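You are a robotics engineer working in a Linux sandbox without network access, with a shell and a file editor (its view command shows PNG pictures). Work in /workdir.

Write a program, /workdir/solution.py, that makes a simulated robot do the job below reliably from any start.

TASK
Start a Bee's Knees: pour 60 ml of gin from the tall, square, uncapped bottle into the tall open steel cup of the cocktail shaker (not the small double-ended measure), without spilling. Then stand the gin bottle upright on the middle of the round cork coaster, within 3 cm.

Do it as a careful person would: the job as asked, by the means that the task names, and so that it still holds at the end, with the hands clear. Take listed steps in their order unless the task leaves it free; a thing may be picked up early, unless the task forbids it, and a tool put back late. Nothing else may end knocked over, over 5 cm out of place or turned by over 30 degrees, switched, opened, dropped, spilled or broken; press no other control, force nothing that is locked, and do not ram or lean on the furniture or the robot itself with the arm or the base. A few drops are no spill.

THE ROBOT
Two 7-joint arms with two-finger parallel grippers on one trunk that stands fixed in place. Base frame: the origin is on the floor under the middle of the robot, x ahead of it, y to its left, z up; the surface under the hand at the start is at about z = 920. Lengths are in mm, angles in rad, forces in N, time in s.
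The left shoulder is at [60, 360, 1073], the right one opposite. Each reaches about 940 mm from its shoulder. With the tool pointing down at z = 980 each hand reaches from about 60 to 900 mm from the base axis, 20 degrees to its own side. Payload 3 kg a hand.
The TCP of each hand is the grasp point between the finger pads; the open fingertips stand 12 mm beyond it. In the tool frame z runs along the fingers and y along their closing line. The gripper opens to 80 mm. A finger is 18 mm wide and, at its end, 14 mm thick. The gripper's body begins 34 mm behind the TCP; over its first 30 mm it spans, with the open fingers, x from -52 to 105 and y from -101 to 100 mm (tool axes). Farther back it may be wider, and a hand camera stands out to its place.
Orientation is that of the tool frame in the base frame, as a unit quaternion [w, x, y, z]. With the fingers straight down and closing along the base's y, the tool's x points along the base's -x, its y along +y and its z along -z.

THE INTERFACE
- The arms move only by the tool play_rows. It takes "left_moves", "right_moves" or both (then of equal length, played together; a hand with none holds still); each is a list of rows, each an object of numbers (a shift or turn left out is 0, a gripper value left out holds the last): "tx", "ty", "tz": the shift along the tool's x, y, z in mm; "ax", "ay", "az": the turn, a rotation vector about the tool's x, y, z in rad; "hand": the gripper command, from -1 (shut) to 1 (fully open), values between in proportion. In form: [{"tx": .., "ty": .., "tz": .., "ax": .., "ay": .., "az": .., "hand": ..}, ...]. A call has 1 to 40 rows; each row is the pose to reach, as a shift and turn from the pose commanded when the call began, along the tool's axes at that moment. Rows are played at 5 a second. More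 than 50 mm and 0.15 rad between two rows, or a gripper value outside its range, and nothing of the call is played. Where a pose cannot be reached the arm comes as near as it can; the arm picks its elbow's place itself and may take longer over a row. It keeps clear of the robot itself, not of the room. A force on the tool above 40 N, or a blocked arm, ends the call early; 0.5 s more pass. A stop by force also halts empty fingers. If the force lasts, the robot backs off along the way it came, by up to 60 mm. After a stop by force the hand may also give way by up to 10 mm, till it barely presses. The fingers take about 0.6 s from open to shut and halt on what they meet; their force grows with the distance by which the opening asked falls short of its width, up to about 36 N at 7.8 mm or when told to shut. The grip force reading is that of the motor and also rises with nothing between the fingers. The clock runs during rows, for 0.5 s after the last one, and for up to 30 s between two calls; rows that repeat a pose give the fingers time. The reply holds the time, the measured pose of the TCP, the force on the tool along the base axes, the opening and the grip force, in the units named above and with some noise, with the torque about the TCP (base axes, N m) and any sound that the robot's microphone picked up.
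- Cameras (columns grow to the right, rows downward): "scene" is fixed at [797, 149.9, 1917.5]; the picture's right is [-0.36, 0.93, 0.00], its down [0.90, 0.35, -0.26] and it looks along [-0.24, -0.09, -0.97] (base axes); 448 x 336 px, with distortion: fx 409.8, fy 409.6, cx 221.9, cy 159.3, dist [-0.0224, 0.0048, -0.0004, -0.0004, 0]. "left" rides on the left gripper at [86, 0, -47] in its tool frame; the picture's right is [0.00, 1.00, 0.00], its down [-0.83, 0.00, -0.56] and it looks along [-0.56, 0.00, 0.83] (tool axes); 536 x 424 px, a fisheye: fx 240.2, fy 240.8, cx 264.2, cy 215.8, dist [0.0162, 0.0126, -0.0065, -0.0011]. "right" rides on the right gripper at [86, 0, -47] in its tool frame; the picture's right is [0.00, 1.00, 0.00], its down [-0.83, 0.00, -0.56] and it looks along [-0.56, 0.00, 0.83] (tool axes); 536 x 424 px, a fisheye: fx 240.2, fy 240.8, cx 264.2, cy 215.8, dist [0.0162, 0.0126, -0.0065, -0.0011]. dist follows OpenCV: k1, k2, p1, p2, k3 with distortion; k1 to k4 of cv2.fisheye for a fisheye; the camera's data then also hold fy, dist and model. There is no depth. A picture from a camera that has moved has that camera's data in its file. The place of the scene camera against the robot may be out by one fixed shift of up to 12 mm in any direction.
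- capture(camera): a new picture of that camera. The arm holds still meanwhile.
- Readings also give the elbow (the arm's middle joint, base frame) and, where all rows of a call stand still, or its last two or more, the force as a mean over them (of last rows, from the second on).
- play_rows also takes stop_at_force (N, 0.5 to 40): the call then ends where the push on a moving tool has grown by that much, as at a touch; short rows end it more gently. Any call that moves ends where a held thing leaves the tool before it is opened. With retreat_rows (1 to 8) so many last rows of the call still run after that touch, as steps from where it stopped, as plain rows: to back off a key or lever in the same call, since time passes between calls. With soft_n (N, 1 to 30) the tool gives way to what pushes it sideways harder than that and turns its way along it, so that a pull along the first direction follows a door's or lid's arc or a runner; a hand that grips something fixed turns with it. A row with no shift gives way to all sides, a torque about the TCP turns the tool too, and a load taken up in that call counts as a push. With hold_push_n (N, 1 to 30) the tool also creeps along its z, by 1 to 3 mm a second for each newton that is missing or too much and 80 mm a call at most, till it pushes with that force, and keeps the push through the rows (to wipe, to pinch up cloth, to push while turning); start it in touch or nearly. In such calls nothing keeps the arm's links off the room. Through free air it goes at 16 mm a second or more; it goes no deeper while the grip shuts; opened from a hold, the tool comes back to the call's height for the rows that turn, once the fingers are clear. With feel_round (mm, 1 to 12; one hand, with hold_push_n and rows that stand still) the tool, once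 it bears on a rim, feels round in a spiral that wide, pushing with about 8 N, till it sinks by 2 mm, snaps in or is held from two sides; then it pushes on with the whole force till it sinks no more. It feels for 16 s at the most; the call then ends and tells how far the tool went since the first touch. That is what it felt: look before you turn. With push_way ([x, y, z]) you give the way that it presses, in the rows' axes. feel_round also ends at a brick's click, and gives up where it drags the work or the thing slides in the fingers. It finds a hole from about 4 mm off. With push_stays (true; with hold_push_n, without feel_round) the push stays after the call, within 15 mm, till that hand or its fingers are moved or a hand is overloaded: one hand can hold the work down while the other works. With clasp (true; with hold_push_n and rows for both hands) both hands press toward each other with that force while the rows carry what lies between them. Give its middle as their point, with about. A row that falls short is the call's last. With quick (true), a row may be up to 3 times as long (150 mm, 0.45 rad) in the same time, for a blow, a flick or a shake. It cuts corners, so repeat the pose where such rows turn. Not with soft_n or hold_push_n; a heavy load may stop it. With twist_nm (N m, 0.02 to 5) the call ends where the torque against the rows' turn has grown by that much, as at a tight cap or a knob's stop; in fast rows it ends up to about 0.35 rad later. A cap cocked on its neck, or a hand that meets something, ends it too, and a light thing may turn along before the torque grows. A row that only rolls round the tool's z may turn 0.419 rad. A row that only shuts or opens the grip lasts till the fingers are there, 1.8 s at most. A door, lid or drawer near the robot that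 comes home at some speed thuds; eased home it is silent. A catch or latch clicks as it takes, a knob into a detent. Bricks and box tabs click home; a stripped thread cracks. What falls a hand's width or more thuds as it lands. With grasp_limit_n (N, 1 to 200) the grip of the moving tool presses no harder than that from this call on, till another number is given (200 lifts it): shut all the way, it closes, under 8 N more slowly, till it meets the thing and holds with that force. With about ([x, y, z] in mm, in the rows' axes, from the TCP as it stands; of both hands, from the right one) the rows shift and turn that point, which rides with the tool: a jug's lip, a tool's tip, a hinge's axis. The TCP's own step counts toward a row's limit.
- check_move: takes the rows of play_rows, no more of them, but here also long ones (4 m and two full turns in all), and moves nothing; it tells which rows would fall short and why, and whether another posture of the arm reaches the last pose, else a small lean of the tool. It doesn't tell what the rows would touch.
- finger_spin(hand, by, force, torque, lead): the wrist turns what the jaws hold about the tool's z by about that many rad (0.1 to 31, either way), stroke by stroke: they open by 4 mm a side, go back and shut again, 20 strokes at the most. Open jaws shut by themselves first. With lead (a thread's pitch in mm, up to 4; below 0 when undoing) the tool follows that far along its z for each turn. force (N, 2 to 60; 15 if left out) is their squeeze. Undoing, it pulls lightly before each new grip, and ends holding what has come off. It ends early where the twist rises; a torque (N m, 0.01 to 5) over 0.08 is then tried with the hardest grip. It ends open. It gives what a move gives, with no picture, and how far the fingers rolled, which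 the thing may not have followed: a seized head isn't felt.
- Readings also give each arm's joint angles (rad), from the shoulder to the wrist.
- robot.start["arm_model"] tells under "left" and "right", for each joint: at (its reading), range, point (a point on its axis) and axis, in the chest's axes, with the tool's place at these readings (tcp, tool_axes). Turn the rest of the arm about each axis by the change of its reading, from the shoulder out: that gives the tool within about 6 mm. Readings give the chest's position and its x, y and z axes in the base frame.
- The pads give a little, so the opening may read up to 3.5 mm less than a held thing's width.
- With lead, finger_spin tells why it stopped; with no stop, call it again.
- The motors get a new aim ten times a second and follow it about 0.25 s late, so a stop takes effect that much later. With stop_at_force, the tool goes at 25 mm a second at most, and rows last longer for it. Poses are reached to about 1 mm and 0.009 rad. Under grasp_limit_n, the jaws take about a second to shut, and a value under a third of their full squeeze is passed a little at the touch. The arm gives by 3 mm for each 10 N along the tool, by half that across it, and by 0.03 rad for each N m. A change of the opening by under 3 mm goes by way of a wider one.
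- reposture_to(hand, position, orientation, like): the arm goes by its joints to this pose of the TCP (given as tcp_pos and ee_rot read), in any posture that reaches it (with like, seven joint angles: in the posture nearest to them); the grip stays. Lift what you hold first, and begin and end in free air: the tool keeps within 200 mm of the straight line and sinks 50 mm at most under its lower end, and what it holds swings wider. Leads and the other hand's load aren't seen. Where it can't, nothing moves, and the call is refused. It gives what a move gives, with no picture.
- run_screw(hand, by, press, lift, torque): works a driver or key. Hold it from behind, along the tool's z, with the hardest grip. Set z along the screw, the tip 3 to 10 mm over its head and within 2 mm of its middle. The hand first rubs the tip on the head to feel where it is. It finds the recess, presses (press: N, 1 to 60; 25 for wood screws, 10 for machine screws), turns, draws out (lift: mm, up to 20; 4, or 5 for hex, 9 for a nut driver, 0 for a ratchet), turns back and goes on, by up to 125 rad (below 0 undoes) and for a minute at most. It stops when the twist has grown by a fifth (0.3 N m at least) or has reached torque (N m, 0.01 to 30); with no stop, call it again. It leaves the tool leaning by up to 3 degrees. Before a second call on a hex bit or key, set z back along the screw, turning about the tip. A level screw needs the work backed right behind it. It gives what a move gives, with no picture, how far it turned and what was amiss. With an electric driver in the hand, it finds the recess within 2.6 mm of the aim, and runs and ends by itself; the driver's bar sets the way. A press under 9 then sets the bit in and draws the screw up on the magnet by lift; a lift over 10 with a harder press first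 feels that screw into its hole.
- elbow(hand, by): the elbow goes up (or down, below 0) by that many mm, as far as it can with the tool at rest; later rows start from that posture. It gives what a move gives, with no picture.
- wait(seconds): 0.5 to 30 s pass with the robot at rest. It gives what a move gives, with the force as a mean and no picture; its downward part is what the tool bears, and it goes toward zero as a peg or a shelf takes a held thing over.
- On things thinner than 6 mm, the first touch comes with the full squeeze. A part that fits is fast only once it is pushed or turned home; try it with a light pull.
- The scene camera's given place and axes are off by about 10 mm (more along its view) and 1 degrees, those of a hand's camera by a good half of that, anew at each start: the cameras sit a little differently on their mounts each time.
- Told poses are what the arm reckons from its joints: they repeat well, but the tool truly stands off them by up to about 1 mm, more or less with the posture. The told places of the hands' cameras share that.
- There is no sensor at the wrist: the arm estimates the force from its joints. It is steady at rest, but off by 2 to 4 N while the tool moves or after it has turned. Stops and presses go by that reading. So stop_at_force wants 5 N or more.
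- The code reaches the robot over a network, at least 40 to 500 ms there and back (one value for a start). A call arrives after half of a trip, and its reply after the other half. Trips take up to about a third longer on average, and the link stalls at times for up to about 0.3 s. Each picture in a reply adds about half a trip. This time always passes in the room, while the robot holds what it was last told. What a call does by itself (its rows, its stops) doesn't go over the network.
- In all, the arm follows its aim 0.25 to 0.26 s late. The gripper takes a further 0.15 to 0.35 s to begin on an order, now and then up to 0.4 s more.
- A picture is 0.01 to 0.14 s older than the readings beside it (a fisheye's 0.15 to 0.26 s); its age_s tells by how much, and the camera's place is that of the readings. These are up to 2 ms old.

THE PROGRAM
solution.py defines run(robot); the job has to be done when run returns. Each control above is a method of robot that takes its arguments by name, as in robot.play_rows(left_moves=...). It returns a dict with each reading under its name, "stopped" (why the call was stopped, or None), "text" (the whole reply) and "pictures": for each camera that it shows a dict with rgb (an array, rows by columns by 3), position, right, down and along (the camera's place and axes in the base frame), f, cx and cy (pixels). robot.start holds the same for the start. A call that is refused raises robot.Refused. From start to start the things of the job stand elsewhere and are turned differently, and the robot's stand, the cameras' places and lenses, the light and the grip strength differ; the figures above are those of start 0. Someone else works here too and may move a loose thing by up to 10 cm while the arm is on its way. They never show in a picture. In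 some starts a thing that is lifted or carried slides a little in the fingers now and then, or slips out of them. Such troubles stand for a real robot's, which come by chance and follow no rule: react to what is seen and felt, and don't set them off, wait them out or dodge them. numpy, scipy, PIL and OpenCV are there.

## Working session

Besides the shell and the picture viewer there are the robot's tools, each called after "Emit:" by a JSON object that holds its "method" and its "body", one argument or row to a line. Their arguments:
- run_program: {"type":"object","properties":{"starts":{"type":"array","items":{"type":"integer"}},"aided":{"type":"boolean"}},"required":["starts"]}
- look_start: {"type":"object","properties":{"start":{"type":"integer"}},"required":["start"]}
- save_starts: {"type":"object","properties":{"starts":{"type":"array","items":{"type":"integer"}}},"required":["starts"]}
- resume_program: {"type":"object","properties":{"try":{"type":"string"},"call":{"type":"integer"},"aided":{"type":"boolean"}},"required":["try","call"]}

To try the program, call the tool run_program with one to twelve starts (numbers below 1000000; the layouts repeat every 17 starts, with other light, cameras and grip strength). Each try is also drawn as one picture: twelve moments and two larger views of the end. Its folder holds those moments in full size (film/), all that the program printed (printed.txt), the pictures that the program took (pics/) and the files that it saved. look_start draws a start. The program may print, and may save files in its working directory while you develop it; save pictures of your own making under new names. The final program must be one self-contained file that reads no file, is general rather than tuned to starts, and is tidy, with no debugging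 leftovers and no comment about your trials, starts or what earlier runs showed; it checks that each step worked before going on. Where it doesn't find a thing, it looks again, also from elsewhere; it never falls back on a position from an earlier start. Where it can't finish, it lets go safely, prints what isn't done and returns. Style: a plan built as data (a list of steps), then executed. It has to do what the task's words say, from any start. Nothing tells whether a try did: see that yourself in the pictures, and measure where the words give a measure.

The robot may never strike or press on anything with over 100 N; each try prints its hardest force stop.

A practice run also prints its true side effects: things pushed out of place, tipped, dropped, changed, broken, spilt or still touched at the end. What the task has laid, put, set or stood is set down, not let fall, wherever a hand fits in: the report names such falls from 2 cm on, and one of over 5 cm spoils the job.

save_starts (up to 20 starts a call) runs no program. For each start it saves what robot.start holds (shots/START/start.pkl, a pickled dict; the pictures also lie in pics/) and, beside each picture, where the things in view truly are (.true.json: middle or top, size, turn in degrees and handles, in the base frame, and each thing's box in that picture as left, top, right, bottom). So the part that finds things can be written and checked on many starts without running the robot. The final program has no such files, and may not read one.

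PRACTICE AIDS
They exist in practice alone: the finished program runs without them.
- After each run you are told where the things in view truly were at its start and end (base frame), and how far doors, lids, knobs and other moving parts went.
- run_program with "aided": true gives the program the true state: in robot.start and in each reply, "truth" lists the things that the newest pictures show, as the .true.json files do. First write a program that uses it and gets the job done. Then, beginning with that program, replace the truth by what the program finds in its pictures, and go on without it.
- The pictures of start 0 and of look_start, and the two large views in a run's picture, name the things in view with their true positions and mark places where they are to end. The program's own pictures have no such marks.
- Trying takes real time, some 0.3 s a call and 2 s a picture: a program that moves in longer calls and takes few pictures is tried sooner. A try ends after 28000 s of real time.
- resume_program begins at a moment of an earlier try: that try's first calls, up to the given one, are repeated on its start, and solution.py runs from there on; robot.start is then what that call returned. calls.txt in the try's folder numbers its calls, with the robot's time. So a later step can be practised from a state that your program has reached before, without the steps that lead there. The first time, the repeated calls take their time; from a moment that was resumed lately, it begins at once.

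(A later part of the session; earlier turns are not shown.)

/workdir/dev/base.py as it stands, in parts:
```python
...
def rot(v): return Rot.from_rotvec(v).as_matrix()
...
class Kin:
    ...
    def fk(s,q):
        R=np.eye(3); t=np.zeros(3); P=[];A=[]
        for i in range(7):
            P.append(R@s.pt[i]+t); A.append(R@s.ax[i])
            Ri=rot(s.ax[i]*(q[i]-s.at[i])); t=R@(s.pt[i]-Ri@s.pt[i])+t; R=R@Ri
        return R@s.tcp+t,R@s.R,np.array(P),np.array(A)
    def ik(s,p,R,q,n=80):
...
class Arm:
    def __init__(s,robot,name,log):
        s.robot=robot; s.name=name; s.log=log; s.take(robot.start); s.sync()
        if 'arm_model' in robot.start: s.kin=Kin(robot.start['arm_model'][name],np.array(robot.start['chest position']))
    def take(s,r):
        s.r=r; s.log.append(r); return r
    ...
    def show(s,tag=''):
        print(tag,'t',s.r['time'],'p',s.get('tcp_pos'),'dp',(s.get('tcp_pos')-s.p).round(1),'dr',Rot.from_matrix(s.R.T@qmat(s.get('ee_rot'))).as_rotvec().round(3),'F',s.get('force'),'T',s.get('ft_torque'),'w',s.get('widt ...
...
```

```bash
cd /workdir; cut -c1-260 runs/003_start16/printed.txt | grep -v '^\[' | head -100 | sed 's/  */ /g'
```

```text
posture t 6.9 p [ 570.3 -66.9 1230. ] dp [-0.2 0.2 0. ] dr [0.004 0.004 0. ] F [ 5.1 4.3 -7.9] T [-0.1 -0.59 -0.78] w 80.0 0.1 q [-1.045 -1.206 1.381 2.21 -0.141 -0.281 -1.843] el [ -14.8 69. 1200. ]
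pre t 8.5 p [ 570.3 -66.3 1079.7] dp [-0.2 0.8 -0.3] dr [ 0.005 0.004 -0.001] F [ 6.1 5.6 -8.3] T [-0.15 -0.7 -0.98] w 80.0 0.0 q [-1.082 -1.553 1.571 2.286 0.031 -0.363 -1.614] el [ -14.9 42.1 1078. ]
{'name': 'gin bottle', 'centre': [719.0, -88.0, 1072.0], 'size': [76.0, 76.0, 304.0], 'yaw': -8.0, 'tilt': 0, 'foot_top_z': [920.0, 1224.0]}
near t 9.9 p [ 649.4 -78.6 1079.9] dp [-0.3 -0.3 -0.1] dr [ 0.005 0.002 -0.001] F [ 4.7 4.4 -8.8] T [-0.22 -0.7 -0.89] w 80.0 0.1 q [-1.326 -1.555 1.569 2.035 0.009 -0.353 -1.595] el [ 62.8 32.9 1078.2]
W 11.5 [ 4.79 4.52 -8.37] [-0.1 -0.75 -0.96] tilt 0.0 R [-1.3, -2.3, 1.57]
near t 11.5 p [ 649.4 -78.5 1079.8] dp [-0.3 -0.2 -0.2] dr [0.004 0. 0. ] F [ 4.7 4.8 -8.4] T [-0.1 -0.75 -0.96] w 80.0 0.0 q [-1.326 -1.555 1.569 2.035 0.009 -0.356 -1.595] el [ 62.8 32.9 1078.2]
in t 14.6 p [ 711.7 -87.6 1080. ] dp [ 0.6 -0.7 0. ] dr [0.004 0.001 0. ] F [ 4.2 4.1 -9. ] T [-0.25 -0.7 -0.84] w 80.0 0.1 q [-1.518 -1.557 1.567 1.805 -0.005 -0.316 -1.578] el [ 125.8 39.9 1077.8]
W empty 17.2 [ 3.54 4.13 -9.34] [-0.3 -0.81 -0.78] tilt 0.08 R [-1.3, -1.13, 1.87]
W empty 19.8 [ 3.26 4.06 -9.29] [-0.28 -0.72 -0.78] tilt 0.08 R [-1.27, -1.06, 1.72]
shut t 21.6 p [ 711.6 -87.3 1080. ] dp [ 0.5 -0.4 0. ] dr [0.004 0.001 0. ] F [ 3.6 3.8 -8.8] T [-0.23 -0.82 -0.84] w 74.8 26.4 q [-1.518 -1.557 1.567 1.805 -0.005 -0.318 -1.578] el [ 125.8 39.9 1077.8]
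lift t 23.0 p [ 711.6 -87.3 1109.3] dp [ 0.5 -0.4 -0.7] dr [0.004 0.001 0. ] F [ 5.2 4.8 -22.5] T [-0.07 -0.68 -0.8 ] w 74.8 25.8 q [-1.518 -1.477 1.56 1.799 -0.065 -0.312 -1.602] el [ 126. 41.9 1103.9]
W held 25.6 [ 4.93 5.11 -22.49] [-0.03 -0.7 -0.91] tilt 0.08 R [-0.33, -1.09, 1.35]
W held 28.3 [ 4.29 4.96 -22.39] [-0.02 -0.69 -0.89] tilt 0.08 R [-0.4, -1.26, 1.07]
W held 30.9 [ 4.09 4.82 -22.4 ] [-0.02 -0.66 -0.81] tilt 0.08 R [-0.42, -1.53, 0.89]
W held 33.5 [ 3.88 4.81 -22.04] [-0.01 -0.54 -0.74] tilt 0.08 R [-0.68, -1.5, 0.97]
{'name': 'gin bottle', 'centre': [719.0, -88.0, 1102.0], 'size': [76.0, 76.0, 304.0], 'yaw': -8.0, 'tilt': 0, 'foot_top_z': [949.0, 1254.0]}
by t 37.7 p [ 826.2 37.2 1144.5] dp [ 0.4 -0.1 -1.5] dr [-0. -0. 0.] F [ 4.8 4.4 -22.5] T [-0.04 -0.7 -0.73] w 74.8 25.9 q [-1.897 -1.349 1.635 1.588 -0.063 -0.422 -1.744] el [ 237.1 92.9 1136.9]
STOP stopped in row 21 (left hand): the arm was blocked (forearm on something outside); the commanded pose is now the measured one
60 t 43.2 p [ 826.7 36.8 1099.8] dp [0. 0. 0.] dr [0. 0. 0.] F [ 4.6 5.5 -20. ] T [ 0.65 -0.48 -0.97] w 74.8 25.8 q [-1.923 -1.326 1.843 1.571 0.339 -0.45 -1.29 ] el [ 241.9 95. 1127.9]
W 60 45.8 [ 4.15 5.91 -20.87] [ 0.64 -0.63 -0.98] tilt 52.77 R [0.05, -0.99, 1.23]
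W 60 48.4 [ 4.38 6.2 -20.78] [ 0.59 -0.58 -0.95] tilt 52.77 R [0.16, -0.89, 1.26]
W 60 51.0 [ 4.25 5.94 -20.39] [ 0.61 -0.6 -0.96] tilt 52.77 R [0.13, -0.68, 1.57]
STOP stopped in row 6 (left hand): the arm was blocked; the commanded pose is now the measured one
70 t 52.8 p [ 827. 36. 1088.9] dp [0. 0. 0.] dr [0. 0. 0.] F [ 4.1 4.3 -20.2] T [ 0.53 -0.52 -0.81] w 74.8 25.6 q [-1.93 -1.34 1.862 1.562 0.379 -0.456 -1.246] el [ 244. 94.9 1121.9]
W 70 55.4 [ 4.26 4.08 -20.12] [ 0.54 -0.64 -0.72] tilt 57.27 R [-0.33, -0.7, 0.83]
W 70 58.1 [ 4.29 3.92 -20.26] [ 0.59 -0.66 -0.68] tilt 57.27 R [-0.13, -0.71, 0.85]
W 70 60.7 [ 4.51 3.81 -20.46] [ 0.53 -0.64 -0.76] tilt 57.27 R [-0.18, -0.7, 1.02]
{'name': 'gin bottle', 'centre': [834.0, 28.0, 1084.0], 'size': [76.0, 76.0, 304.0], 'yaw': -5.0, 'tilt': 57, 'foot_top_z': [970.0, 1199.0]} {'name': 'cocktail shaker', 'centre': [847.0, 188.0, 995.0], 'size': [86.0, 84.0, 150.0], 'yaw': 154.0, 'tilt': 0, 'foo
STOP stopped in row 7 (left hand): the arm was blocked (forearm on something outside); the commanded pose is now the measured one
W 72.0 64.5 [ 4.07 5.86 -19.5 ] [ 0.66 -0.54 -0.98] tilt 59.59 R [-0.01, -1.19, 2.24]
W 72.0 66.6 [ 4.14 6.07 -19.47] [ 0.66 -0.56 -0.99] tilt 59.59 R [-0.29, -1.22, 2.03]
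W 72.0 68.8 [ 4.11 6.16 -19.53] [ 0.66 -0.56 -1.01] tilt 59.59 R [-0.22, -1.07, 1.9]
W 72.0 70.9 [ 4.12 6.28 -19.55] [ 0.65 -0.57 -1. ] tilt 59.59 R [-0.14, -1.17, 1.79]
STOP stopped in row 2 (left hand): the arm was blocked (forearm on something outside); the commanded pose is now the measured one
W 73.0 74.9 [ 3.75 4.89 -20.14] [ 0.59 -0.67 -0.91] tilt 59.83 R [-0.44, -0.57, 3.07]
W 73.0 77.0 [ 3.91 5.1 -19.86] [ 0.57 -0.63 -0.9 ] tilt 60.01 R [-0.44, -0.69, 2.86]
W 73.0 79.1 [ 4.08 5.19 -19.96] [ 0.57 -0.63 -0.96] tilt 60.01 R [-0.08, -0.5, 2.95]
W 73.0 81.2 [ 4. 5.46 -20.15] [ 0.54 -0.59 -0.98] tilt 60.01 R [-0.12, -0.44, 2.81]
STOP stopped in row 19 (left hand): the arm was blocked (forearm on something outside); the commanded pose is now the measured one
W 74.0 87.1 [ 3.25 3.56 -19.97] [ 0.68 -0.61 -0.73] tilt 69.45 R [-0.35, -0.35, 4.37]
W 74.0 89.2 [ 3.26 3.53 -20.06] [ 0.68 -0.62 -0.74] tilt 69.45 R [-0.71, -0.34, 4.43]
W 74.0 91.4 [ 3.39 3.5 -20. ] [ 0.67 -0.62 -0.72] tilt 69.45 R [-1.04, -0.65, 4.41]
W 74.0 93.5 [ 3.44 3.55 -20.09] [ 0.66 -0.6 -0.72] tilt 69.45 R [-0.85, -0.8, 4.32]
STOP stopped in row 5 (left hand): the arm was blocked (forearm on something outside); the commanded pose is now the measured one
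W 75.0 96.6 [ 3.19 4.52 -18.9 ] [ 0.69 -0.5 -0.83] tilt 70.92 R [-0.17, -0.73, 3.6]
W 75.0 98.8 [ 3.08 4.46 -18.89] [ 0.69 -0.49 -0.83] tilt 70.92 R [0.0, -0.91, 3.68]
W 75.0 100.9 [ 3.08 4.44 -18.93] [ 0.69 -0.49 -0.82] tilt 70.92 R [-0.02, -0.74, 3.56]
W 75.0 103.0 [ 3.09 4.41 -18.95] [ 0.69 -0.5 -0.81] tilt 70.92 R [-0.08, -0.62, 3.46]
STOP stopped in row 5 (left hand): the arm was blocked (forearm on something outside); the commanded pose is now the measured one
W 76.0 106.2 [ 4.18 4.62 -18.11] [ 0.69 -0.46 -0.88] tilt 72.25 R [0.78, -0.01, 3.75]
W 76.0 108.3 [ 4.24 4.56 -18.15] [ 0.68 -0.48 -0.87] tilt 72.25 R [1.0, 0.13, 3.78]
W 76.0 110.4 [ 4.19 4.62 -18.27] [ 0.69 -0.5 -0.87] tilt 72.25 R [0.74, 0.16, 3.77]
W 76.0 112.6 [ 4.24 4.67 -18.35] [ 0.68 -0.51 -0.88] tilt 72.25 R [0.76, 0.18, 3.73]
STOP stopped in row 3 (left hand): the arm was blocked (forearm on something outside); the commanded pose is now the measured one
W 77.0 115.8 [ 2.81 4.76 -18.39] [ 0.63 -0.52 -0.89] tilt 72.61 R [0.68, -0.67, 2.78]
W 77.0 117.9 [ 2.72 4.68 -18.32] [ 0.64 -0.51 -0.89] tilt 72.61 R [0.81, -0.71, 2.92]
W 77.0 120.1 [ 2.69 4.65 -18.31] [ 0.63 -0.52 -0.88] tilt 72.61 R [0.83, -0.64, 3.03]
W 77.0 122.2 [ 2.7 4.67 -18.4 ] [ 0.64 -0.53 -0.88] tilt 72.61 R [0.73, -0.52, 3.11]
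STOP stopped in row 3 (left hand): the arm was blocked (forearm on something outside); the commanded pose is now the measured one
W 78.0 125.5 [ 3.45 4.75 -19.63] [ 0.68 -0.63 -0.84] tilt 72.79 R [0.2, -0.5, 2.66]
W 78.0 127.6 [ 3.35 4.86 -19.67] [ 0.7 -0.64 -0.88] tilt 72.79 R [0.02, -0.59, 2.9]
W 78.0 129.7 [ 3.14 4.89 -19.82] [ 0.71 -0.62 -0.85] tilt 72.79 R [-0.09, -0.78, 2.97]
W 78.0 131.8 [ 3.04 4.67 -19.71] [ 0.72 -0.66 -0.88] tilt 72.83 R [-0.39, -0.8, 2.69]
STOP stopped in row 2 (left hand): the arm was blocked (forearm on something outside); the commanded pose is now the measured one
W 79.0 134.6 [ 4.2 5.4 -18.81] [ 0.57 -0.39 -0.94] tilt 73.02 R [-0.11, -0.49, 3.01]
W 79.0 136.8 [ 4.09 5.52 -18.77] [ 0.58 -0.39 -0.93] tilt 73.02 R [-0.23, -0.25, 2.99]
W 79.0 139.0 [ 4.03 5.49 -18.75] [ 0.57 -0.41 -0.93] tilt 73.02 R [-0.19, -0.04, 3.06]
W 79.0 141.1 [ 4.01 5.5 -18.78] [ 0.56 -0.41 -0.93] tilt 73.02 R [-0.1, -0.2, 3.05]
STOP stopped in row 4 (left hand): the arm was blocked (forearm on something outside); the commanded pose is now the measured one
W 80.0 144.3 [ 3.95 4.49 -19.94] [ 0.59 -0.58 -0.82] tilt 74.01 R [0.12, -0.37, 2.6]
W 80.0 146.4 [ 4.02 4.47 -19.93] [ 0.59 -0.57 -0.84] tilt 74.01 R [-0.17, -0.45, 2.42]
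W 80.0 148.5 [ 4.04 4.53 -19.95] [ 0.57 -0.59 -0.82] tilt 74.01 R [-0.08, -0.49, 2.56]
W 80.0 150.7 [ 4.09 4.51 -19.97] [ 0.59 -0.58 -0.83] tilt 74.01 R [-0.03, -0.57, 2.57]
STOP stopped in row 6 (left hand): the arm was blocked; the commanded pose is now the measured one
W 81.0 154.2 [ 4.3 5.39 -19.56] [ 0.55 -0.65 -0.99] tilt 75.63 R [0.12, -0.8, 3.33]
W 81.0 156.3 [ 4.36 5.5 -19.38] [ 0.55 -0.62 -0.97] tilt 75.63 R [0.1, -0.86, 3.25]
W 81.0 158.4 [ 4.42 5.43 -19.47] [ 0.55 -0.63 -0.97] tilt 75.63 R [-0.08, -0.95, 3.24]
W 81.0 160.6 [ 4.47 5.44 -19.49] [ 0.54 -0.65 -0.95] tilt 75.63 R [-0.2, -0.68, 3.21]
STOP stopped in row 6 (left hand): the arm was blocked (forearm on something outside); the commanded pose is now the measured one
W 82.0 164.2 [ 2.67 4.54 -19.95] [ 0.75 -0.72 -0.82] tilt 77.71 R [-0.06, 0.23, 3.63]
W 82.0 166.3 [ 2.73 4.53 -19.95] [ 0.75 -0.71 -0.82] tilt 77.71 R [0.02, 0.19, 3.74]
W 82.0 168.4 [ 2.74 4.53 -20.07] [ 0.77 -0.73 -0.82] tilt 77.71 R [0.18, 0.09, 3.87]
W 82.0 170.6 [ 2.89 4.56 -20. ] [ 0.84 -0.69 -0.78] tilt 77.76 R [0.09, -0.07, 3.93]
STOP stopped in row 6 (left hand): the arm was blocked; the commanded pose is now the measured one
W 83.0 173.7 [ 2.99 5.18 -18.65] [ 0.74 -0.46 -0.84] tilt 79.72 R [0.12, -0.32, 2.74]
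W 83.0 175.8 [ 3.13 5.5 -18.28] [ 0.74 -0.44 -0.85] tilt 79.72 R [-0.2, 0.04, 2.1]
W 83.0 178.0 [ 3.13 5.54 -18.29] [ 0.75 -0.44 -0.84] tilt 79.72 R [-0.24, -0.06, 2.18]
W 83.0 180.1 [ 3.07 5.54 -18.33] [ 0.74 -0.41 -0.83] tilt 79.72 R [-0.03, -0.16, 2.38]
STOP stopped in row 5 (left hand): the arm was blocked (forearm on something outside); the commanded pose is now the measured one
W 84.0 183.5 [ 2.9 4.96 -18.46] [ 0.72 -0.48 -0.88] tilt 81.05 R [-0.14, -0.15, 2.07]
W 84.0 185.6 [ 2.96 4.96 -18.41] [ 0.72 -0.46 -0.89] tilt 81.05 R [-0.07, -0.34, 2.1]
W 84.0 187.8 [ 3.02 4.93 -18.37] [ 0.73 -0.47 -0.86] tilt 81.05 R [-0.05, -0.24, 2.13]
W 84.0 189.9 [ 3.01 4.87 -18.3 ] [ 0.72 -0.46 -0.85] tilt 81.05 R [0.18, -0.12, 1.89]
W 85.0 193.9 [ 3.8 5.24 -18.2 ] [ 0.69 -0.51 -0.87] tilt 85.06 R [-0.31, -1.84, 2.83]
W 85.0 196.1 [ 3.83 4.97 -17.82] [ 0.66 -0.5 -0.81] tilt 85.06 R [-0.25, -1.74, 2.74]
W 85.0 198.2 [ 3.84 4.75 -17.6 ] [ 0.68 -0.56 -0.74] tilt 85.06 R [-0.24, -1.84, 2.21]
W 85.0 200.3 [ 3.78 4.47 -17.83] [ 0.65 -0.62 -0.74] tilt 85.12 R [-0.24, -1.87, 2.06]
W 86.0 203.9 [ 2.77 5.17 -17.52] [ 0.48 -0.58 -0.85] tilt 86.2 R [-0.3, -1.35, 2.57]
W 86.0 206.0 [ 2.85 5.29 -17.48] [ 0.51 -0.62 -0.86] tilt 86.2 R [-0.05, -1.16, 2.7]
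W 86.0 208.3 [ 2.96 5.43 -17.3 ] [ 0.51 -0.66 -0.84] tilt 86.2 R [0.24, -1.12, 2.37]
```

View /workdir/runs/003_start16/film.png

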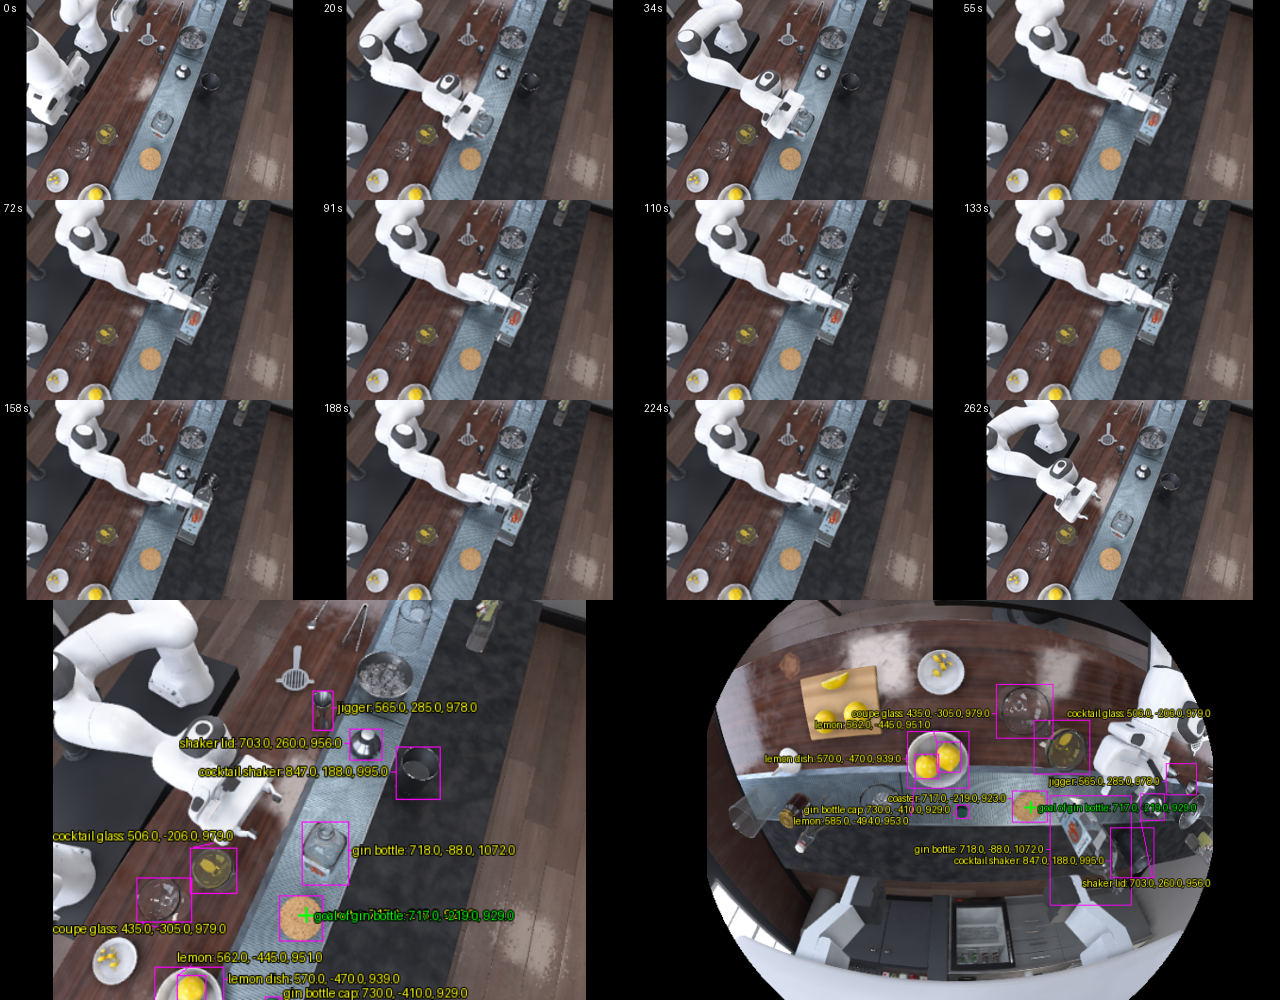

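```bash
cd /workdir; ls runs/003_start16/pics/*.png | xargs -n1 basename | tr '\n' ' '; cat > dev/mont.py <<'E'
import sys
from PIL import Image, ImageDraw
def mont(files,cols=3,scale=1.0,out='/workdir/pics/b.png',crop=None):
    ims=[Image.open(f).convert('RGB') if isinstance(f,str) else Image.fromarray(f) for f in files]
    if crop: ims=[i.crop(crop) for i in ims]
    ims=[i.resize((int(i.width*scale),int(i.height*scale)),Image.BICUBIC) for i in ims]
    w=max(i.width for i in ims);h=max(i.height for i in ims)
    M=Image.new('RGB',(w*cols,h*((len(ims)+cols-1)//cols)))
    for i,im in enumerate(ims):
        if isinstance(files[i],str): ImageDraw.Draw(im).text((2,2),files[i][-32:],fill=(255,255,0))
        M.paste(im,(i%cols*w,i//cols*h))
    M.save(out)
if __name__=='__main__': mont(sys.argv[3:],int(sys.argv[1]),float(sys.argv[2]))
E
F=($(ls runs/003_start16/pics/*left.png)); python3 dev/mont.py 3 1 ${F[2]} ${F[3]} ${F[5]} ${F[6]} ${F[13]} ${F[14]} ${F[16]} ${F[17]} ${F[18]}; tail -n 28 runs/003_start16/printed.txt | head -8 | cut -c1-200
```

```text
000_left.png 000_right.png 000_scene.png 004_left.png 006_left.png 009_left.png 015_left.png 024_left.png 025_scene.png 040_left.png 086_left.png 094_left.png 101_left.png 108_left.png 115_left.png 122_left.png 129_left.png 136_left.png 143_left.png 149_left.png 167_left.png 171_left.png W 85.0 200.3 [  3.78   4.47 -17.83] [ 0.65 -0.62 -0.74] tilt 85.12 R [-0.24, -1.87, 2.06]
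W 86.0 203.9 [  2.77   5.17 -17.52] [ 0.48 -0.58 -0.85] tilt 86.2 R [-0.3, -1.35, 2.57]
W 86.0 206.0 [  2.85   5.29 -17.48] [ 0.51 -0.62 -0.86] tilt 86.2 R [-0.05, -1.16, 2.7]
W 86.0 208.3 [  2.96   5.43 -17.3 ] [ 0.51 -0.66 -0.84] tilt 86.2 R [0.24, -1.12, 2.37]
W 86.0 210.6 [  3.01   5.31 -16.84] [ 0.53 -0.55 -0.89] tilt 86.2 R [0.08, -1.13, 2.37]
W 87.0 213.4 [  3.05   5.14 -15.23] [ 0.47 -0.34 -0.8 ] tilt 87.29 R [-0.64, -0.91, 1.93]
W 87.0 215.5 [  2.99   4.8  -15.1 ] [ 0.4  -0.33 -0.73] tilt 87.29 R [-0.56, -0.72, 2.08]
W 87.0 217.6 [  3.14   5.07 -15.61] [ 0.39 -0.35 -0.79] tilt 87.29 R [-0.52, -0.82, 2.05]
```

View /workdir/pics/b.png

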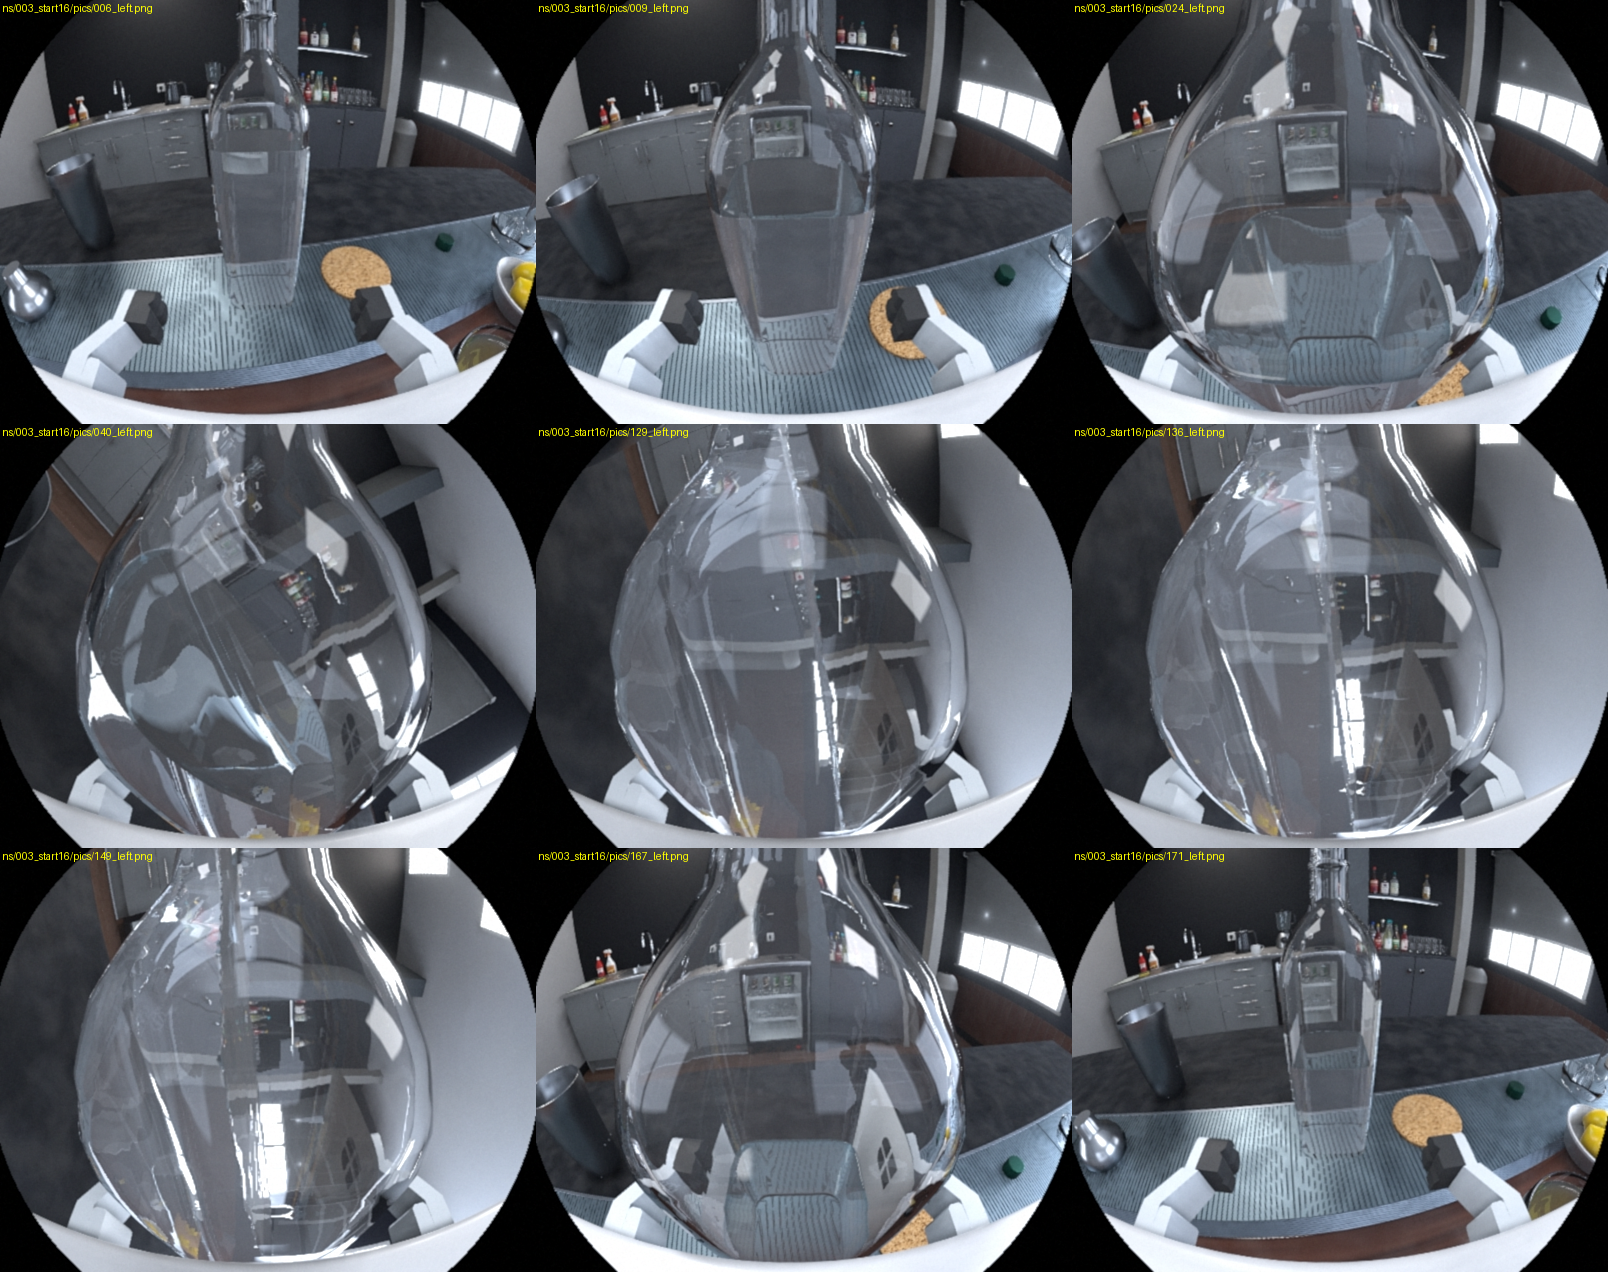

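```bash
cd /workdir; cat > dev/vis.py <<'E'
import numpy as np, cv2, json, glob, pickle
from PIL import Image
def load(f):
    f=f.replace('.png','')
    d=json.load(open(f+'.json')); d={k:(np.array(v) if isinstance(v,list) else v) for k,v in d.items()}
    d['rgb']=np.array(Image.open(f+'.png').convert('RGB')); return d
def project(c,P):
    X=(np.asarray(P,float)-c['position'])@np.column_stack([c['right'],c['down'],c['along']])
    x,y,z=X[...,0],X[...,1],X[...,2]; k=c['dist']
    if c['model']=='fisheye':
        r=np.hypot(x,y)+1e-9; t=np.arctan2(r,z); t2=t*t
        s=t*(1+t2*(k[0]+t2*(k[1]+t2*(k[2]+t2*k[3]))))/r
        u,v=x*s,y*s
    else:
        a,b=x/z,y/z; r2=a*a+b*b; s=1+r2*(k[0]+r2*(k[1]+r2*k[4]))
        u=a*s+2*k[2]*a*b+k[3]*(r2+2*a*a); v=b*s+k[2]*(r2+2*b*b)+2*k[3]*a*b
    return np.stack([c['f']*u+c['cx'],c['fy']*v+c['cy']],-1)
def sample(c,P,img=None):
    uv=project(c,P).astype(np.float32)
    return cv2.remap(c['rgb'] if img is None else img,uv[...,0],uv[...,1],cv2.INTER_CUBIC)
def plane(c,o,u,v,ur,vr,s):
    U,V=np.meshgrid(np.arange(ur[0],ur[1],1/s),np.arange(vr[1],vr[0],-1/s))
    return sample(c,np.array(o)+U[...,None]*np.array(u)+V[...,None]*np.array(v))
def grid(im,ur,vr,s,step=10):
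    im=im.copy()
    for z in range(int(np.ceil(vr[0]/step))*step,vr[1],step):
        y=int(round((vr[1]-z)*s)); cv2.line(im,(0,y),(8,y),(255,255,0),1); cv2.line(im,(im.shape[1]-8,y),(im.shape[1],y),(255,255,0),1); cv2.putText(im,str(z),(9,y+3),0,.3,(255,255,0))
    for u in range(int(np.ceil(ur[0]/step))*step,ur[1],step):
        x=int(round((u-ur[0])*s))
        for z in range(int(np.ceil(vr[0]/step))*step,vr[1],step): im[min(im.shape[0]-1,int(round((vr[1]-z)*s))),x]=(255,0,0)
    return im
def truths(s):
    T={}
    for f in glob.glob(f'/workdir/shots/{s}/pics/*.true.json'):
        for t in json.load(open(f))['things']:
            if 'size' in t or t['name'] not in T: T[t['name']]=t
    return T
E
cat > dev/t1.py <<'E'
from vis import *
ims=[]
for f,b,h,off in [('002_start7/pics/009_left',(515,93),-30,0),('003_start16/pics/006_left',(719,-88),-8,0),('002_start7/pics/009_left',(515,93),-30,36),('003_start16/pics/006_left',(719,-88),-8,36),('003_start16/pics/171_left',(718,-88),-8,36)]:
    c=load('../runs/'+f); h=np.radians(h); d=np.array([np.cos(h),np.sin(h),0]); r=np.array([d[1],-d[0],0])
    im=plane(c,np.r_[b,920]-d*off,r,[0,0,1],(-55,55),(-10,320),3.4)
    im=np.clip(255*(im/255.)**.8*1.2,0,255).astype(np.uint8)
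    ims.append(grid(im,(-55,55),(-10,320),3.4))
Image.fromarray(np.hstack(ims)).save('../pics/b.png')
E
cd dev; python3 t1.py
```

```text
(no output)
```

View /workdir/pics/b.png

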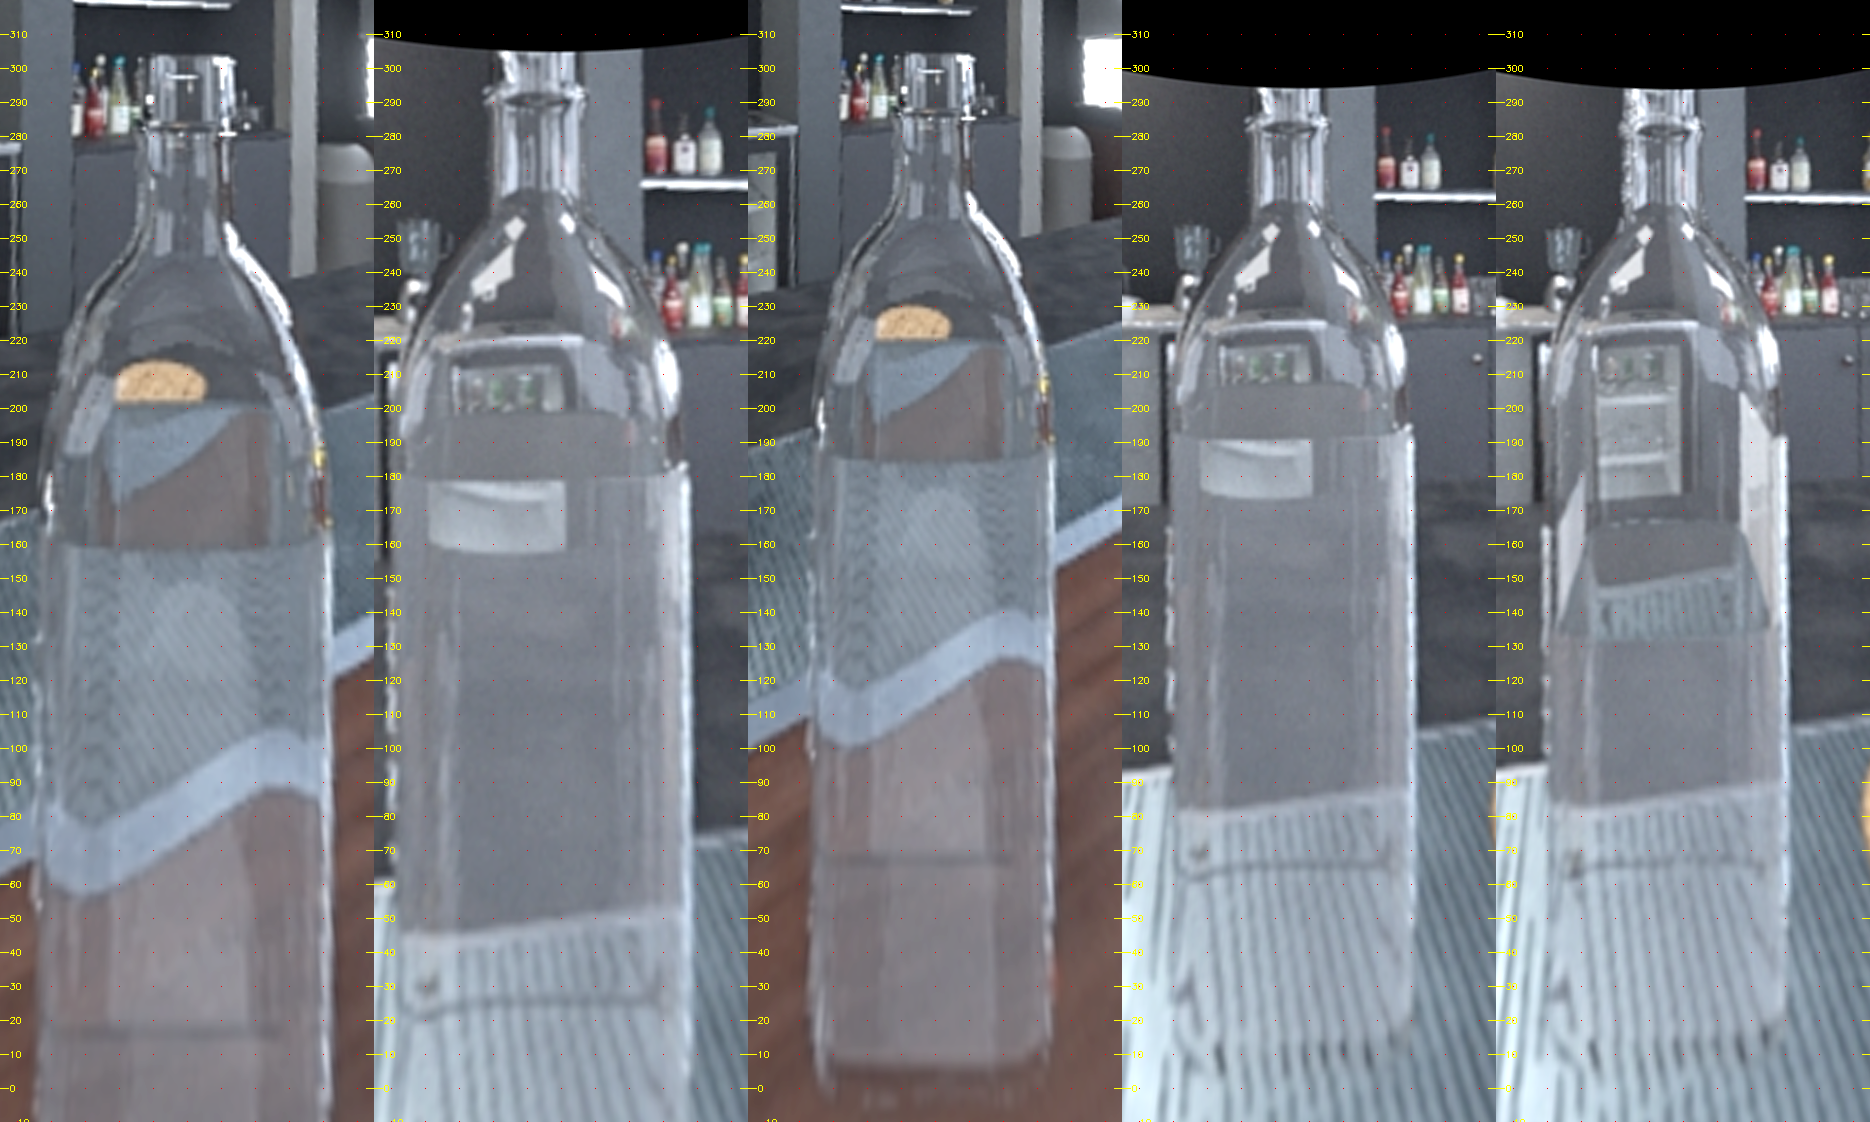

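```bash
cd /workdir/dev; cat > t2.py <<'E'
from base import *
np.set_printoptions(linewidth=200,suppress=True,precision=3)
log=pickle.load(open('../runs/003_start16/log.pkl','rb'))
K=Kin(log[0]['arm_model']['left'],np.array(log[0]['chest position']))
for nm in ['left','right']:
    k=Kin(log[0]['arm_model'][nm],np.array(log[0]['chest position']))
    p,R,P,A=k.fk(np.zeros(7)); print(nm,p,'\n',R,'\n',np.c_[P,A])
prev=None
for r in log[3:]:
    q=np.array(r['left_joint angles']); p,R,P,A=K.fk(q)
    if prev is not None and np.abs(q-prev).max()>.1:
        p0,R0,_,_=K.fk(prev); qq=prev; a=Rot.from_matrix(R0.T@R).as_rotvec()
        for s in np.linspace(0,1,21): qq=K.ik(p0+(p-p0)*s,R0@rot(a*s),qq)
        print(r['time'],q,'minnorm err',qq-q,'fk err',p-r['left_tcp_pos'])
    if r['stopped']: print('   blocked: wrist',P[4],'ax6',A[5],'ax5',A[4])
    prev=q
E
python3 t2.py
```

```text
left [ -28.113  360.183 1980.027] 
 [[ 1.  0.  0.]
 [-0.  1.  0.]
 [-0. -0.  1.]] 
 [[  60.     360.2   1073.       0.       0.      -1.   ]
 [  60.     360.2   1073.      -0.       1.       0.   ]
 [  59.988  360.237 1389.045   -0.       0.      -1.   ]
 [ 142.502  360.144 1388.983    0.       1.       0.   ]
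 [  59.952  360.179 1772.978   -0.       0.      -1.   ]
 [  59.952  360.179 1772.978    0.       1.       0.   ]
 [ -28.063  360.208 1880.027   -0.      -0.      -1.   ]]
right [ -27.943 -359.737 1980.029] 
 [[ 1.  0. -0.]
 [-0.  1.  0.]
 [ 0. -0.  1.]] 
 [[  60.    -359.8   1073.       0.       0.       1.   ]
 [  60.    -359.8   1073.      -0.       1.       0.   ]
 [  60.01  -359.756 1389.047    0.      -0.       1.   ]
 [ 142.522 -359.844 1389.037   -0.       1.      -0.   ]
 [  60.049 -359.759 1773.022   -0.       0.       1.   ]
 [  60.049 -359.759 1773.022   -0.       1.      -0.   ]
 [ -27.928 -359.797 1880.029   -0.       0.       1.   ]]
8.5 [-1.082 -1.553  1.571  2.286  0.031 -0.363 -1.614] minnorm err [-0.     0.009  0.011 -0.001  0.037 -0.    -0.04 ] fk err [ 0.05  -0.65   0.353]
9.9 [-1.326 -1.555  1.569  2.035  0.009 -0.353 -1.595] minnorm err [-0.     0.004  0.006 -0.     0.017 -0.    -0.019] fk err [0.299 0.555 0.078]
14.6 [-1.518 -1.557  1.567  1.805 -0.005 -0.316 -1.578] minnorm err [ 0.     0.002  0.004  0.     0.014 -0.    -0.016] fk err [-0.047  1.081  0.417]
35.1 [-1.518 -1.375  1.548  1.785 -0.134 -0.298 -1.634] minnorm err [ 0.     0.001  0.003  0.     0.008  0.    -0.01 ] fk err [-0.457  0.05   0.974]
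37.7 [-1.897 -1.349  1.635  1.588 -0.063 -0.422 -1.744] minnorm err [ 0.001 -0.029 -0.045 -0.003 -0.072 -0.002  0.11 ] fk err [-0.693 -0.266  1.16 ]
43.2 [-1.923 -1.326  1.843  1.571  0.339 -0.45  -1.29 ] minnorm err [-0.006  0.016  0.027 -0.006  0.034 -0.004 -0.057] fk err [-0.724 -0.643  0.657]
   blocked: wrist [ 625.572  123.797 1047.82 ] ax6 [0.051 0.597 0.801] ax5 [-0.926 -0.271  0.261]
   blocked: wrist [ 625.936  122.085 1034.698] ax6 [0.055 0.622 0.781] ax5 [-0.923 -0.267  0.278]
   blocked: wrist [ 626.574  122.459 1032.931] ax6 [0.045 0.637 0.769] ax5 [-0.923 -0.268  0.276]
   blocked: wrist [ 627.165  120.957 1033.207] ax6 [0.044 0.635 0.771] ax5 [-0.925 -0.265  0.272]
   blocked: wrist [ 627.523  115.451 1029.36 ] ax6 [0.057 0.694 0.718] ax5 [-0.921 -0.241  0.307]
   blocked: wrist [ 627.996  117.277 1027.92 ] ax6 [0.049 0.701 0.711] ax5 [-0.92  -0.246  0.306]
   blocked: wrist [ 627.302  118.412 1028.09 ] ax6 [0.046 0.711 0.701] ax5 [-0.917 -0.247  0.312]
   blocked: wrist [ 627.963  117.362 1027.05 ] ax6 [0.043 0.711 0.701] ax5 [-0.919 -0.246  0.307]
   blocked: wrist [ 628.196  117.343 1027.588] ax6 [0.04  0.715 0.698] ax5 [-0.92  -0.246  0.305]
   blocked: wrist [ 628.283  115.782 1027.155] ax6 [0.039 0.713 0.7  ] ax5 [-0.922 -0.244  0.3  ]
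   blocked: wrist [ 629.074  116.82  1026.552] ax6 [0.037 0.718 0.695] ax5 [-0.921 -0.245  0.302]
   blocked: wrist [ 628.814  117.307 1025.642] ax6 [0.043 0.729 0.683] ax5 [-0.918 -0.242  0.316]
   blocked: wrist [ 627.811  115.839 1025.908] ax6 [0.042 0.74  0.672] ax5 [-0.917 -0.239  0.32 ]
   blocked: wrist [ 625.648  111.051 1024.965] ax6 [0.058 0.747 0.663] ax5 [-0.915 -0.226  0.334]
   blocked: wrist [ 626.532  110.711 1025.469] ax6 [0.053 0.747 0.663] ax5 [-0.917 -0.226  0.327]
   blocked: wrist [ 625.955  109.645 1024.215] ax6 [0.052 0.754 0.655] ax5 [-0.917 -0.224  0.33 ]
   blocked: wrist [ 623.173  106.776 1025.283] ax6 [0.062 0.74  0.67 ] ax5 [-0.918 -0.222  0.329]
   blocked: wrist [ 623.315  109.736 1027.964] ax6 [0.059 0.708 0.704] ax5 [-0.921 -0.234  0.312]
242.3 [-1.897 -1.41   1.541  1.583 -0.197 -0.435 -1.518] minnorm err [ 0.001  0.018  0.027  0.004  0.042  0.002 -0.066] fk err [-0.364 -0.122  0.987]
244.7 [-1.517 -1.508  1.517  1.801 -0.173 -0.318 -1.457] minnorm err [ 0.001  0.005  0.009  0.001  0.027  0.    -0.031] fk err [-0.151  0.168 -1.023]
262.1 [-1.087 -1.585  1.539  2.286 -0.077 -0.374 -1.494] minnorm err [-0.001 -0.019 -0.022 -0.002 -0.074 -0.001  0.08 ] fk err [-0.028 -0.152 -0.005]
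```

```bash
cd /workdir; cat > dev/e3.py <<'E'
DOWN=np.diag([-1.,1,-1])
SURVEY=[((400,220,1420),15,-25),((700,220,1400),0,0),((620,300,1400),-85,0),((280,470,1480),-45,15)]
def spose(s,v):
    p,yaw,pitch=v
    return np.array(p)*[1,s,1.],rot([0,0,np.radians(yaw*s)])@rot([0,-np.radians(pitch),0])@DOWN
def both(robot,arms,goals):
    A=[Rot.from_matrix(a.R.T@g[1]).as_rotvec() for a,g in zip(arms,goals)]
    T=[a.R.T@(g[0]-a.p) for a,g in zip(arms,goals)]
    n=int(np.ceil(max(max(np.linalg.norm(t)/40 for t in T),max(np.linalg.norm(a)/.13 for a in A))))
    kw={a.name+'_moves':[dict(zip(['tx','ty','tz','ax','ay','az'],map(float,np.r_[t,r]*min(1,k/n)))) for k in range(1,n+4)] for a,t,r in zip(arms,T,A)}
    r=robot.play_rows(**kw)
    for a,g in zip(arms,goals): a.take(r); a.p,a.R=g; a.show()
def run(robot):
    log=[]
    L=Arm(robot,'left',log); Rr=Arm(robot,'right',log)
    for v in SURVEY:
        both(robot,[L,Rr],[spose(1,v),spose(-1,v)])
        log.append(robot.capture(camera='left')); log.append(robot.capture(camera='right'))
    log.append(robot.capture(camera='scene'))
    pickle.dump([{k:v for k,v in r.items() if k!='pictures'} for r in log],open('log.pkl','wb'))
E
cat dev/base.py dev/e3.py > solution.py
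```

```text
(no output)
```

Emit:
{"method": "run_program", "body": {
  "starts": [13],
  "aided": true
}}

```text
start 13: the program ran to its end; ended at 15 s after 13 calls; force stops 0; side effects: none; picture: runs/004_start13/film.png
truly, at the start (base frame, mm): gin bottle middle [498.0, -148.0, 1072.0], turned -101.0 degrees; cocktail shaker middle [469.0, 92.0, 995.0], turned -89.0 degrees; coaster middle [235.0, 146.0, 923.0], turned -121.0 degrees; shaker lid middle [547.0, -260.0, 956.0], turned 90.0 degrees; ice cube middle [543.0, -400.0, 986.0], turned 129.0 degrees; ice cube middle [518.0, -416.0, 986.0], turned 55.0 degrees; jigger middle [685.0, -285.0, 978.0], turned 90.0 degrees; ice cube middle [542.0, -432.0, 986.0], turned 157.0 degrees; ice cube middle [584.0, -434.0, 984.0], turned -175.0 degrees; ice cube middle [572.0, -418.0, 961.0], turned -59.0 degrees; ice cube middle [605.0, -418.0, 962.0], turned -87.0 degrees; ice cube middle [556.0, -479.0, 986.0], turned -92.0 degrees; ice cube middle [511.0, -452.0, 961.0], turned -93.0 degrees; ice cube middle [590.0, -466.0, 976.0], turned -130.0 degrees; ice cube middle [563.0, -453.0, 961.0], turned -102.0 degrees; ice cube middle [594.0, -407.0, 936.0], turned -107.0 degrees
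truly, at the end (base frame, mm): gin bottle middle [498.0, -148.0, 1072.0], turned -101.0 degrees; cocktail shaker middle [469.0, 92.0, 995.0], turned -89.0 degrees; coaster middle [235.0, 146.0, 923.0], turned -121.0 degrees
 t 2.2 p [ 399.7  220.1 1420. ] dp [-0.3  0.1  0. ] dr [-0.002 -0.002 -0.002] F [1.  1.1 0.2] T [0.09 0.33 0.04] w 80.0 0.0 q [ 0.084 -0.106  0.127  1.225  0.302  2.393  0.654] el [ 107.  346. 1396.]
 t 2.2 p [ 400.  -220.  1419.9] dp [ 0.   0.  -0.1] dr [-0.     0.003 -0.005] F [ 1.1  2.6 -0.8] T [-0.2  -0.01  0.27] w 80.0 0.1 q [ 0.178 -0.103  0.044  1.225  0.298  2.391  0.658] el [ 108.  -347.9 1396.1]
 t 5.0 p [ 540.9  220.2 1409.3] dp [-159.1    0.2    9.3] dr [ 0.032  0.229 -0.136] F [ 0.   0.8 -0.3] T [-0.08  0.1   0.03] w 80.0 0.1 q [0.154 0.442 0.166 0.461 0.066 2.447 0.496] el [ 264.  315. 1324.]
 t 5.0 p [ 540.4 -219.7 1409.6] dp [-159.6    0.3    9.6] dr [-0.034  0.231  0.14 ] F [-0.2  1.4 -0.5] T [-0.16  0.04  0.14] w 80.0 0.0 q [0.171 0.419 0.117 0.497 0.096 2.431 0.489] el [ 259.  -316.  1328.1]
 t 9.5 p [ 453.   289.1 1426.3] dp [-167.   -10.9   26.3] dr [ 0.225 -0.01  -0.14 ] F [-2.1 -0.8 -1.2] T [ 0.06 -0.18  0.06] w 80.0 0.0 q [-0.115 -0.091  0.216  1.176  0.112  2.265 -1.182] el [ 114.   347.8 1395. ]
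 t 9.5 p [ 452.1 -288.8 1426.1] dp [-167.9   11.2   26.1] dr [-0.232 -0.011  0.135] F [ 3.4 -5.9  0.6] T [ 0.38  0.55 -0.03] w 80.0 0.0 q [-0.096 -0.086  0.199  1.171  0.115  2.274 -1.182] el [ 115. -349. 1395.]
 t 13.7 p [ 119.5  416.1 1578.9] dp [-160.5  -53.9   98.9] dr [ 0.139  0.142 -0.181] F [-2.6 -0.2  1.7] T [-0.04 -0.19  0.13] w 80.0 0.2 q [-0.257 -0.284 -0.37   0.55   0.339  2.976 -0.901] el [  37.9  385.  1398.1]
 t 13.7 p [ 119.1 -416.2 1579.3] dp [-160.9   53.8   99.3] dr [-0.139  0.137  0.181] F [ 0.1 -5.  -0.1] T [0.41 0.03 0.07] w 80.0 0.1 q [-0.19  -0.291 -0.389  0.548  0.332  2.972 -0.859] el [  37.  -387.  1397.8]
```

```bash
cd /workdir; python3 dev/mont.py 3 1 $(ls runs/004_start13/pics/*.png | tail -9)
```

```text
(no output)
```

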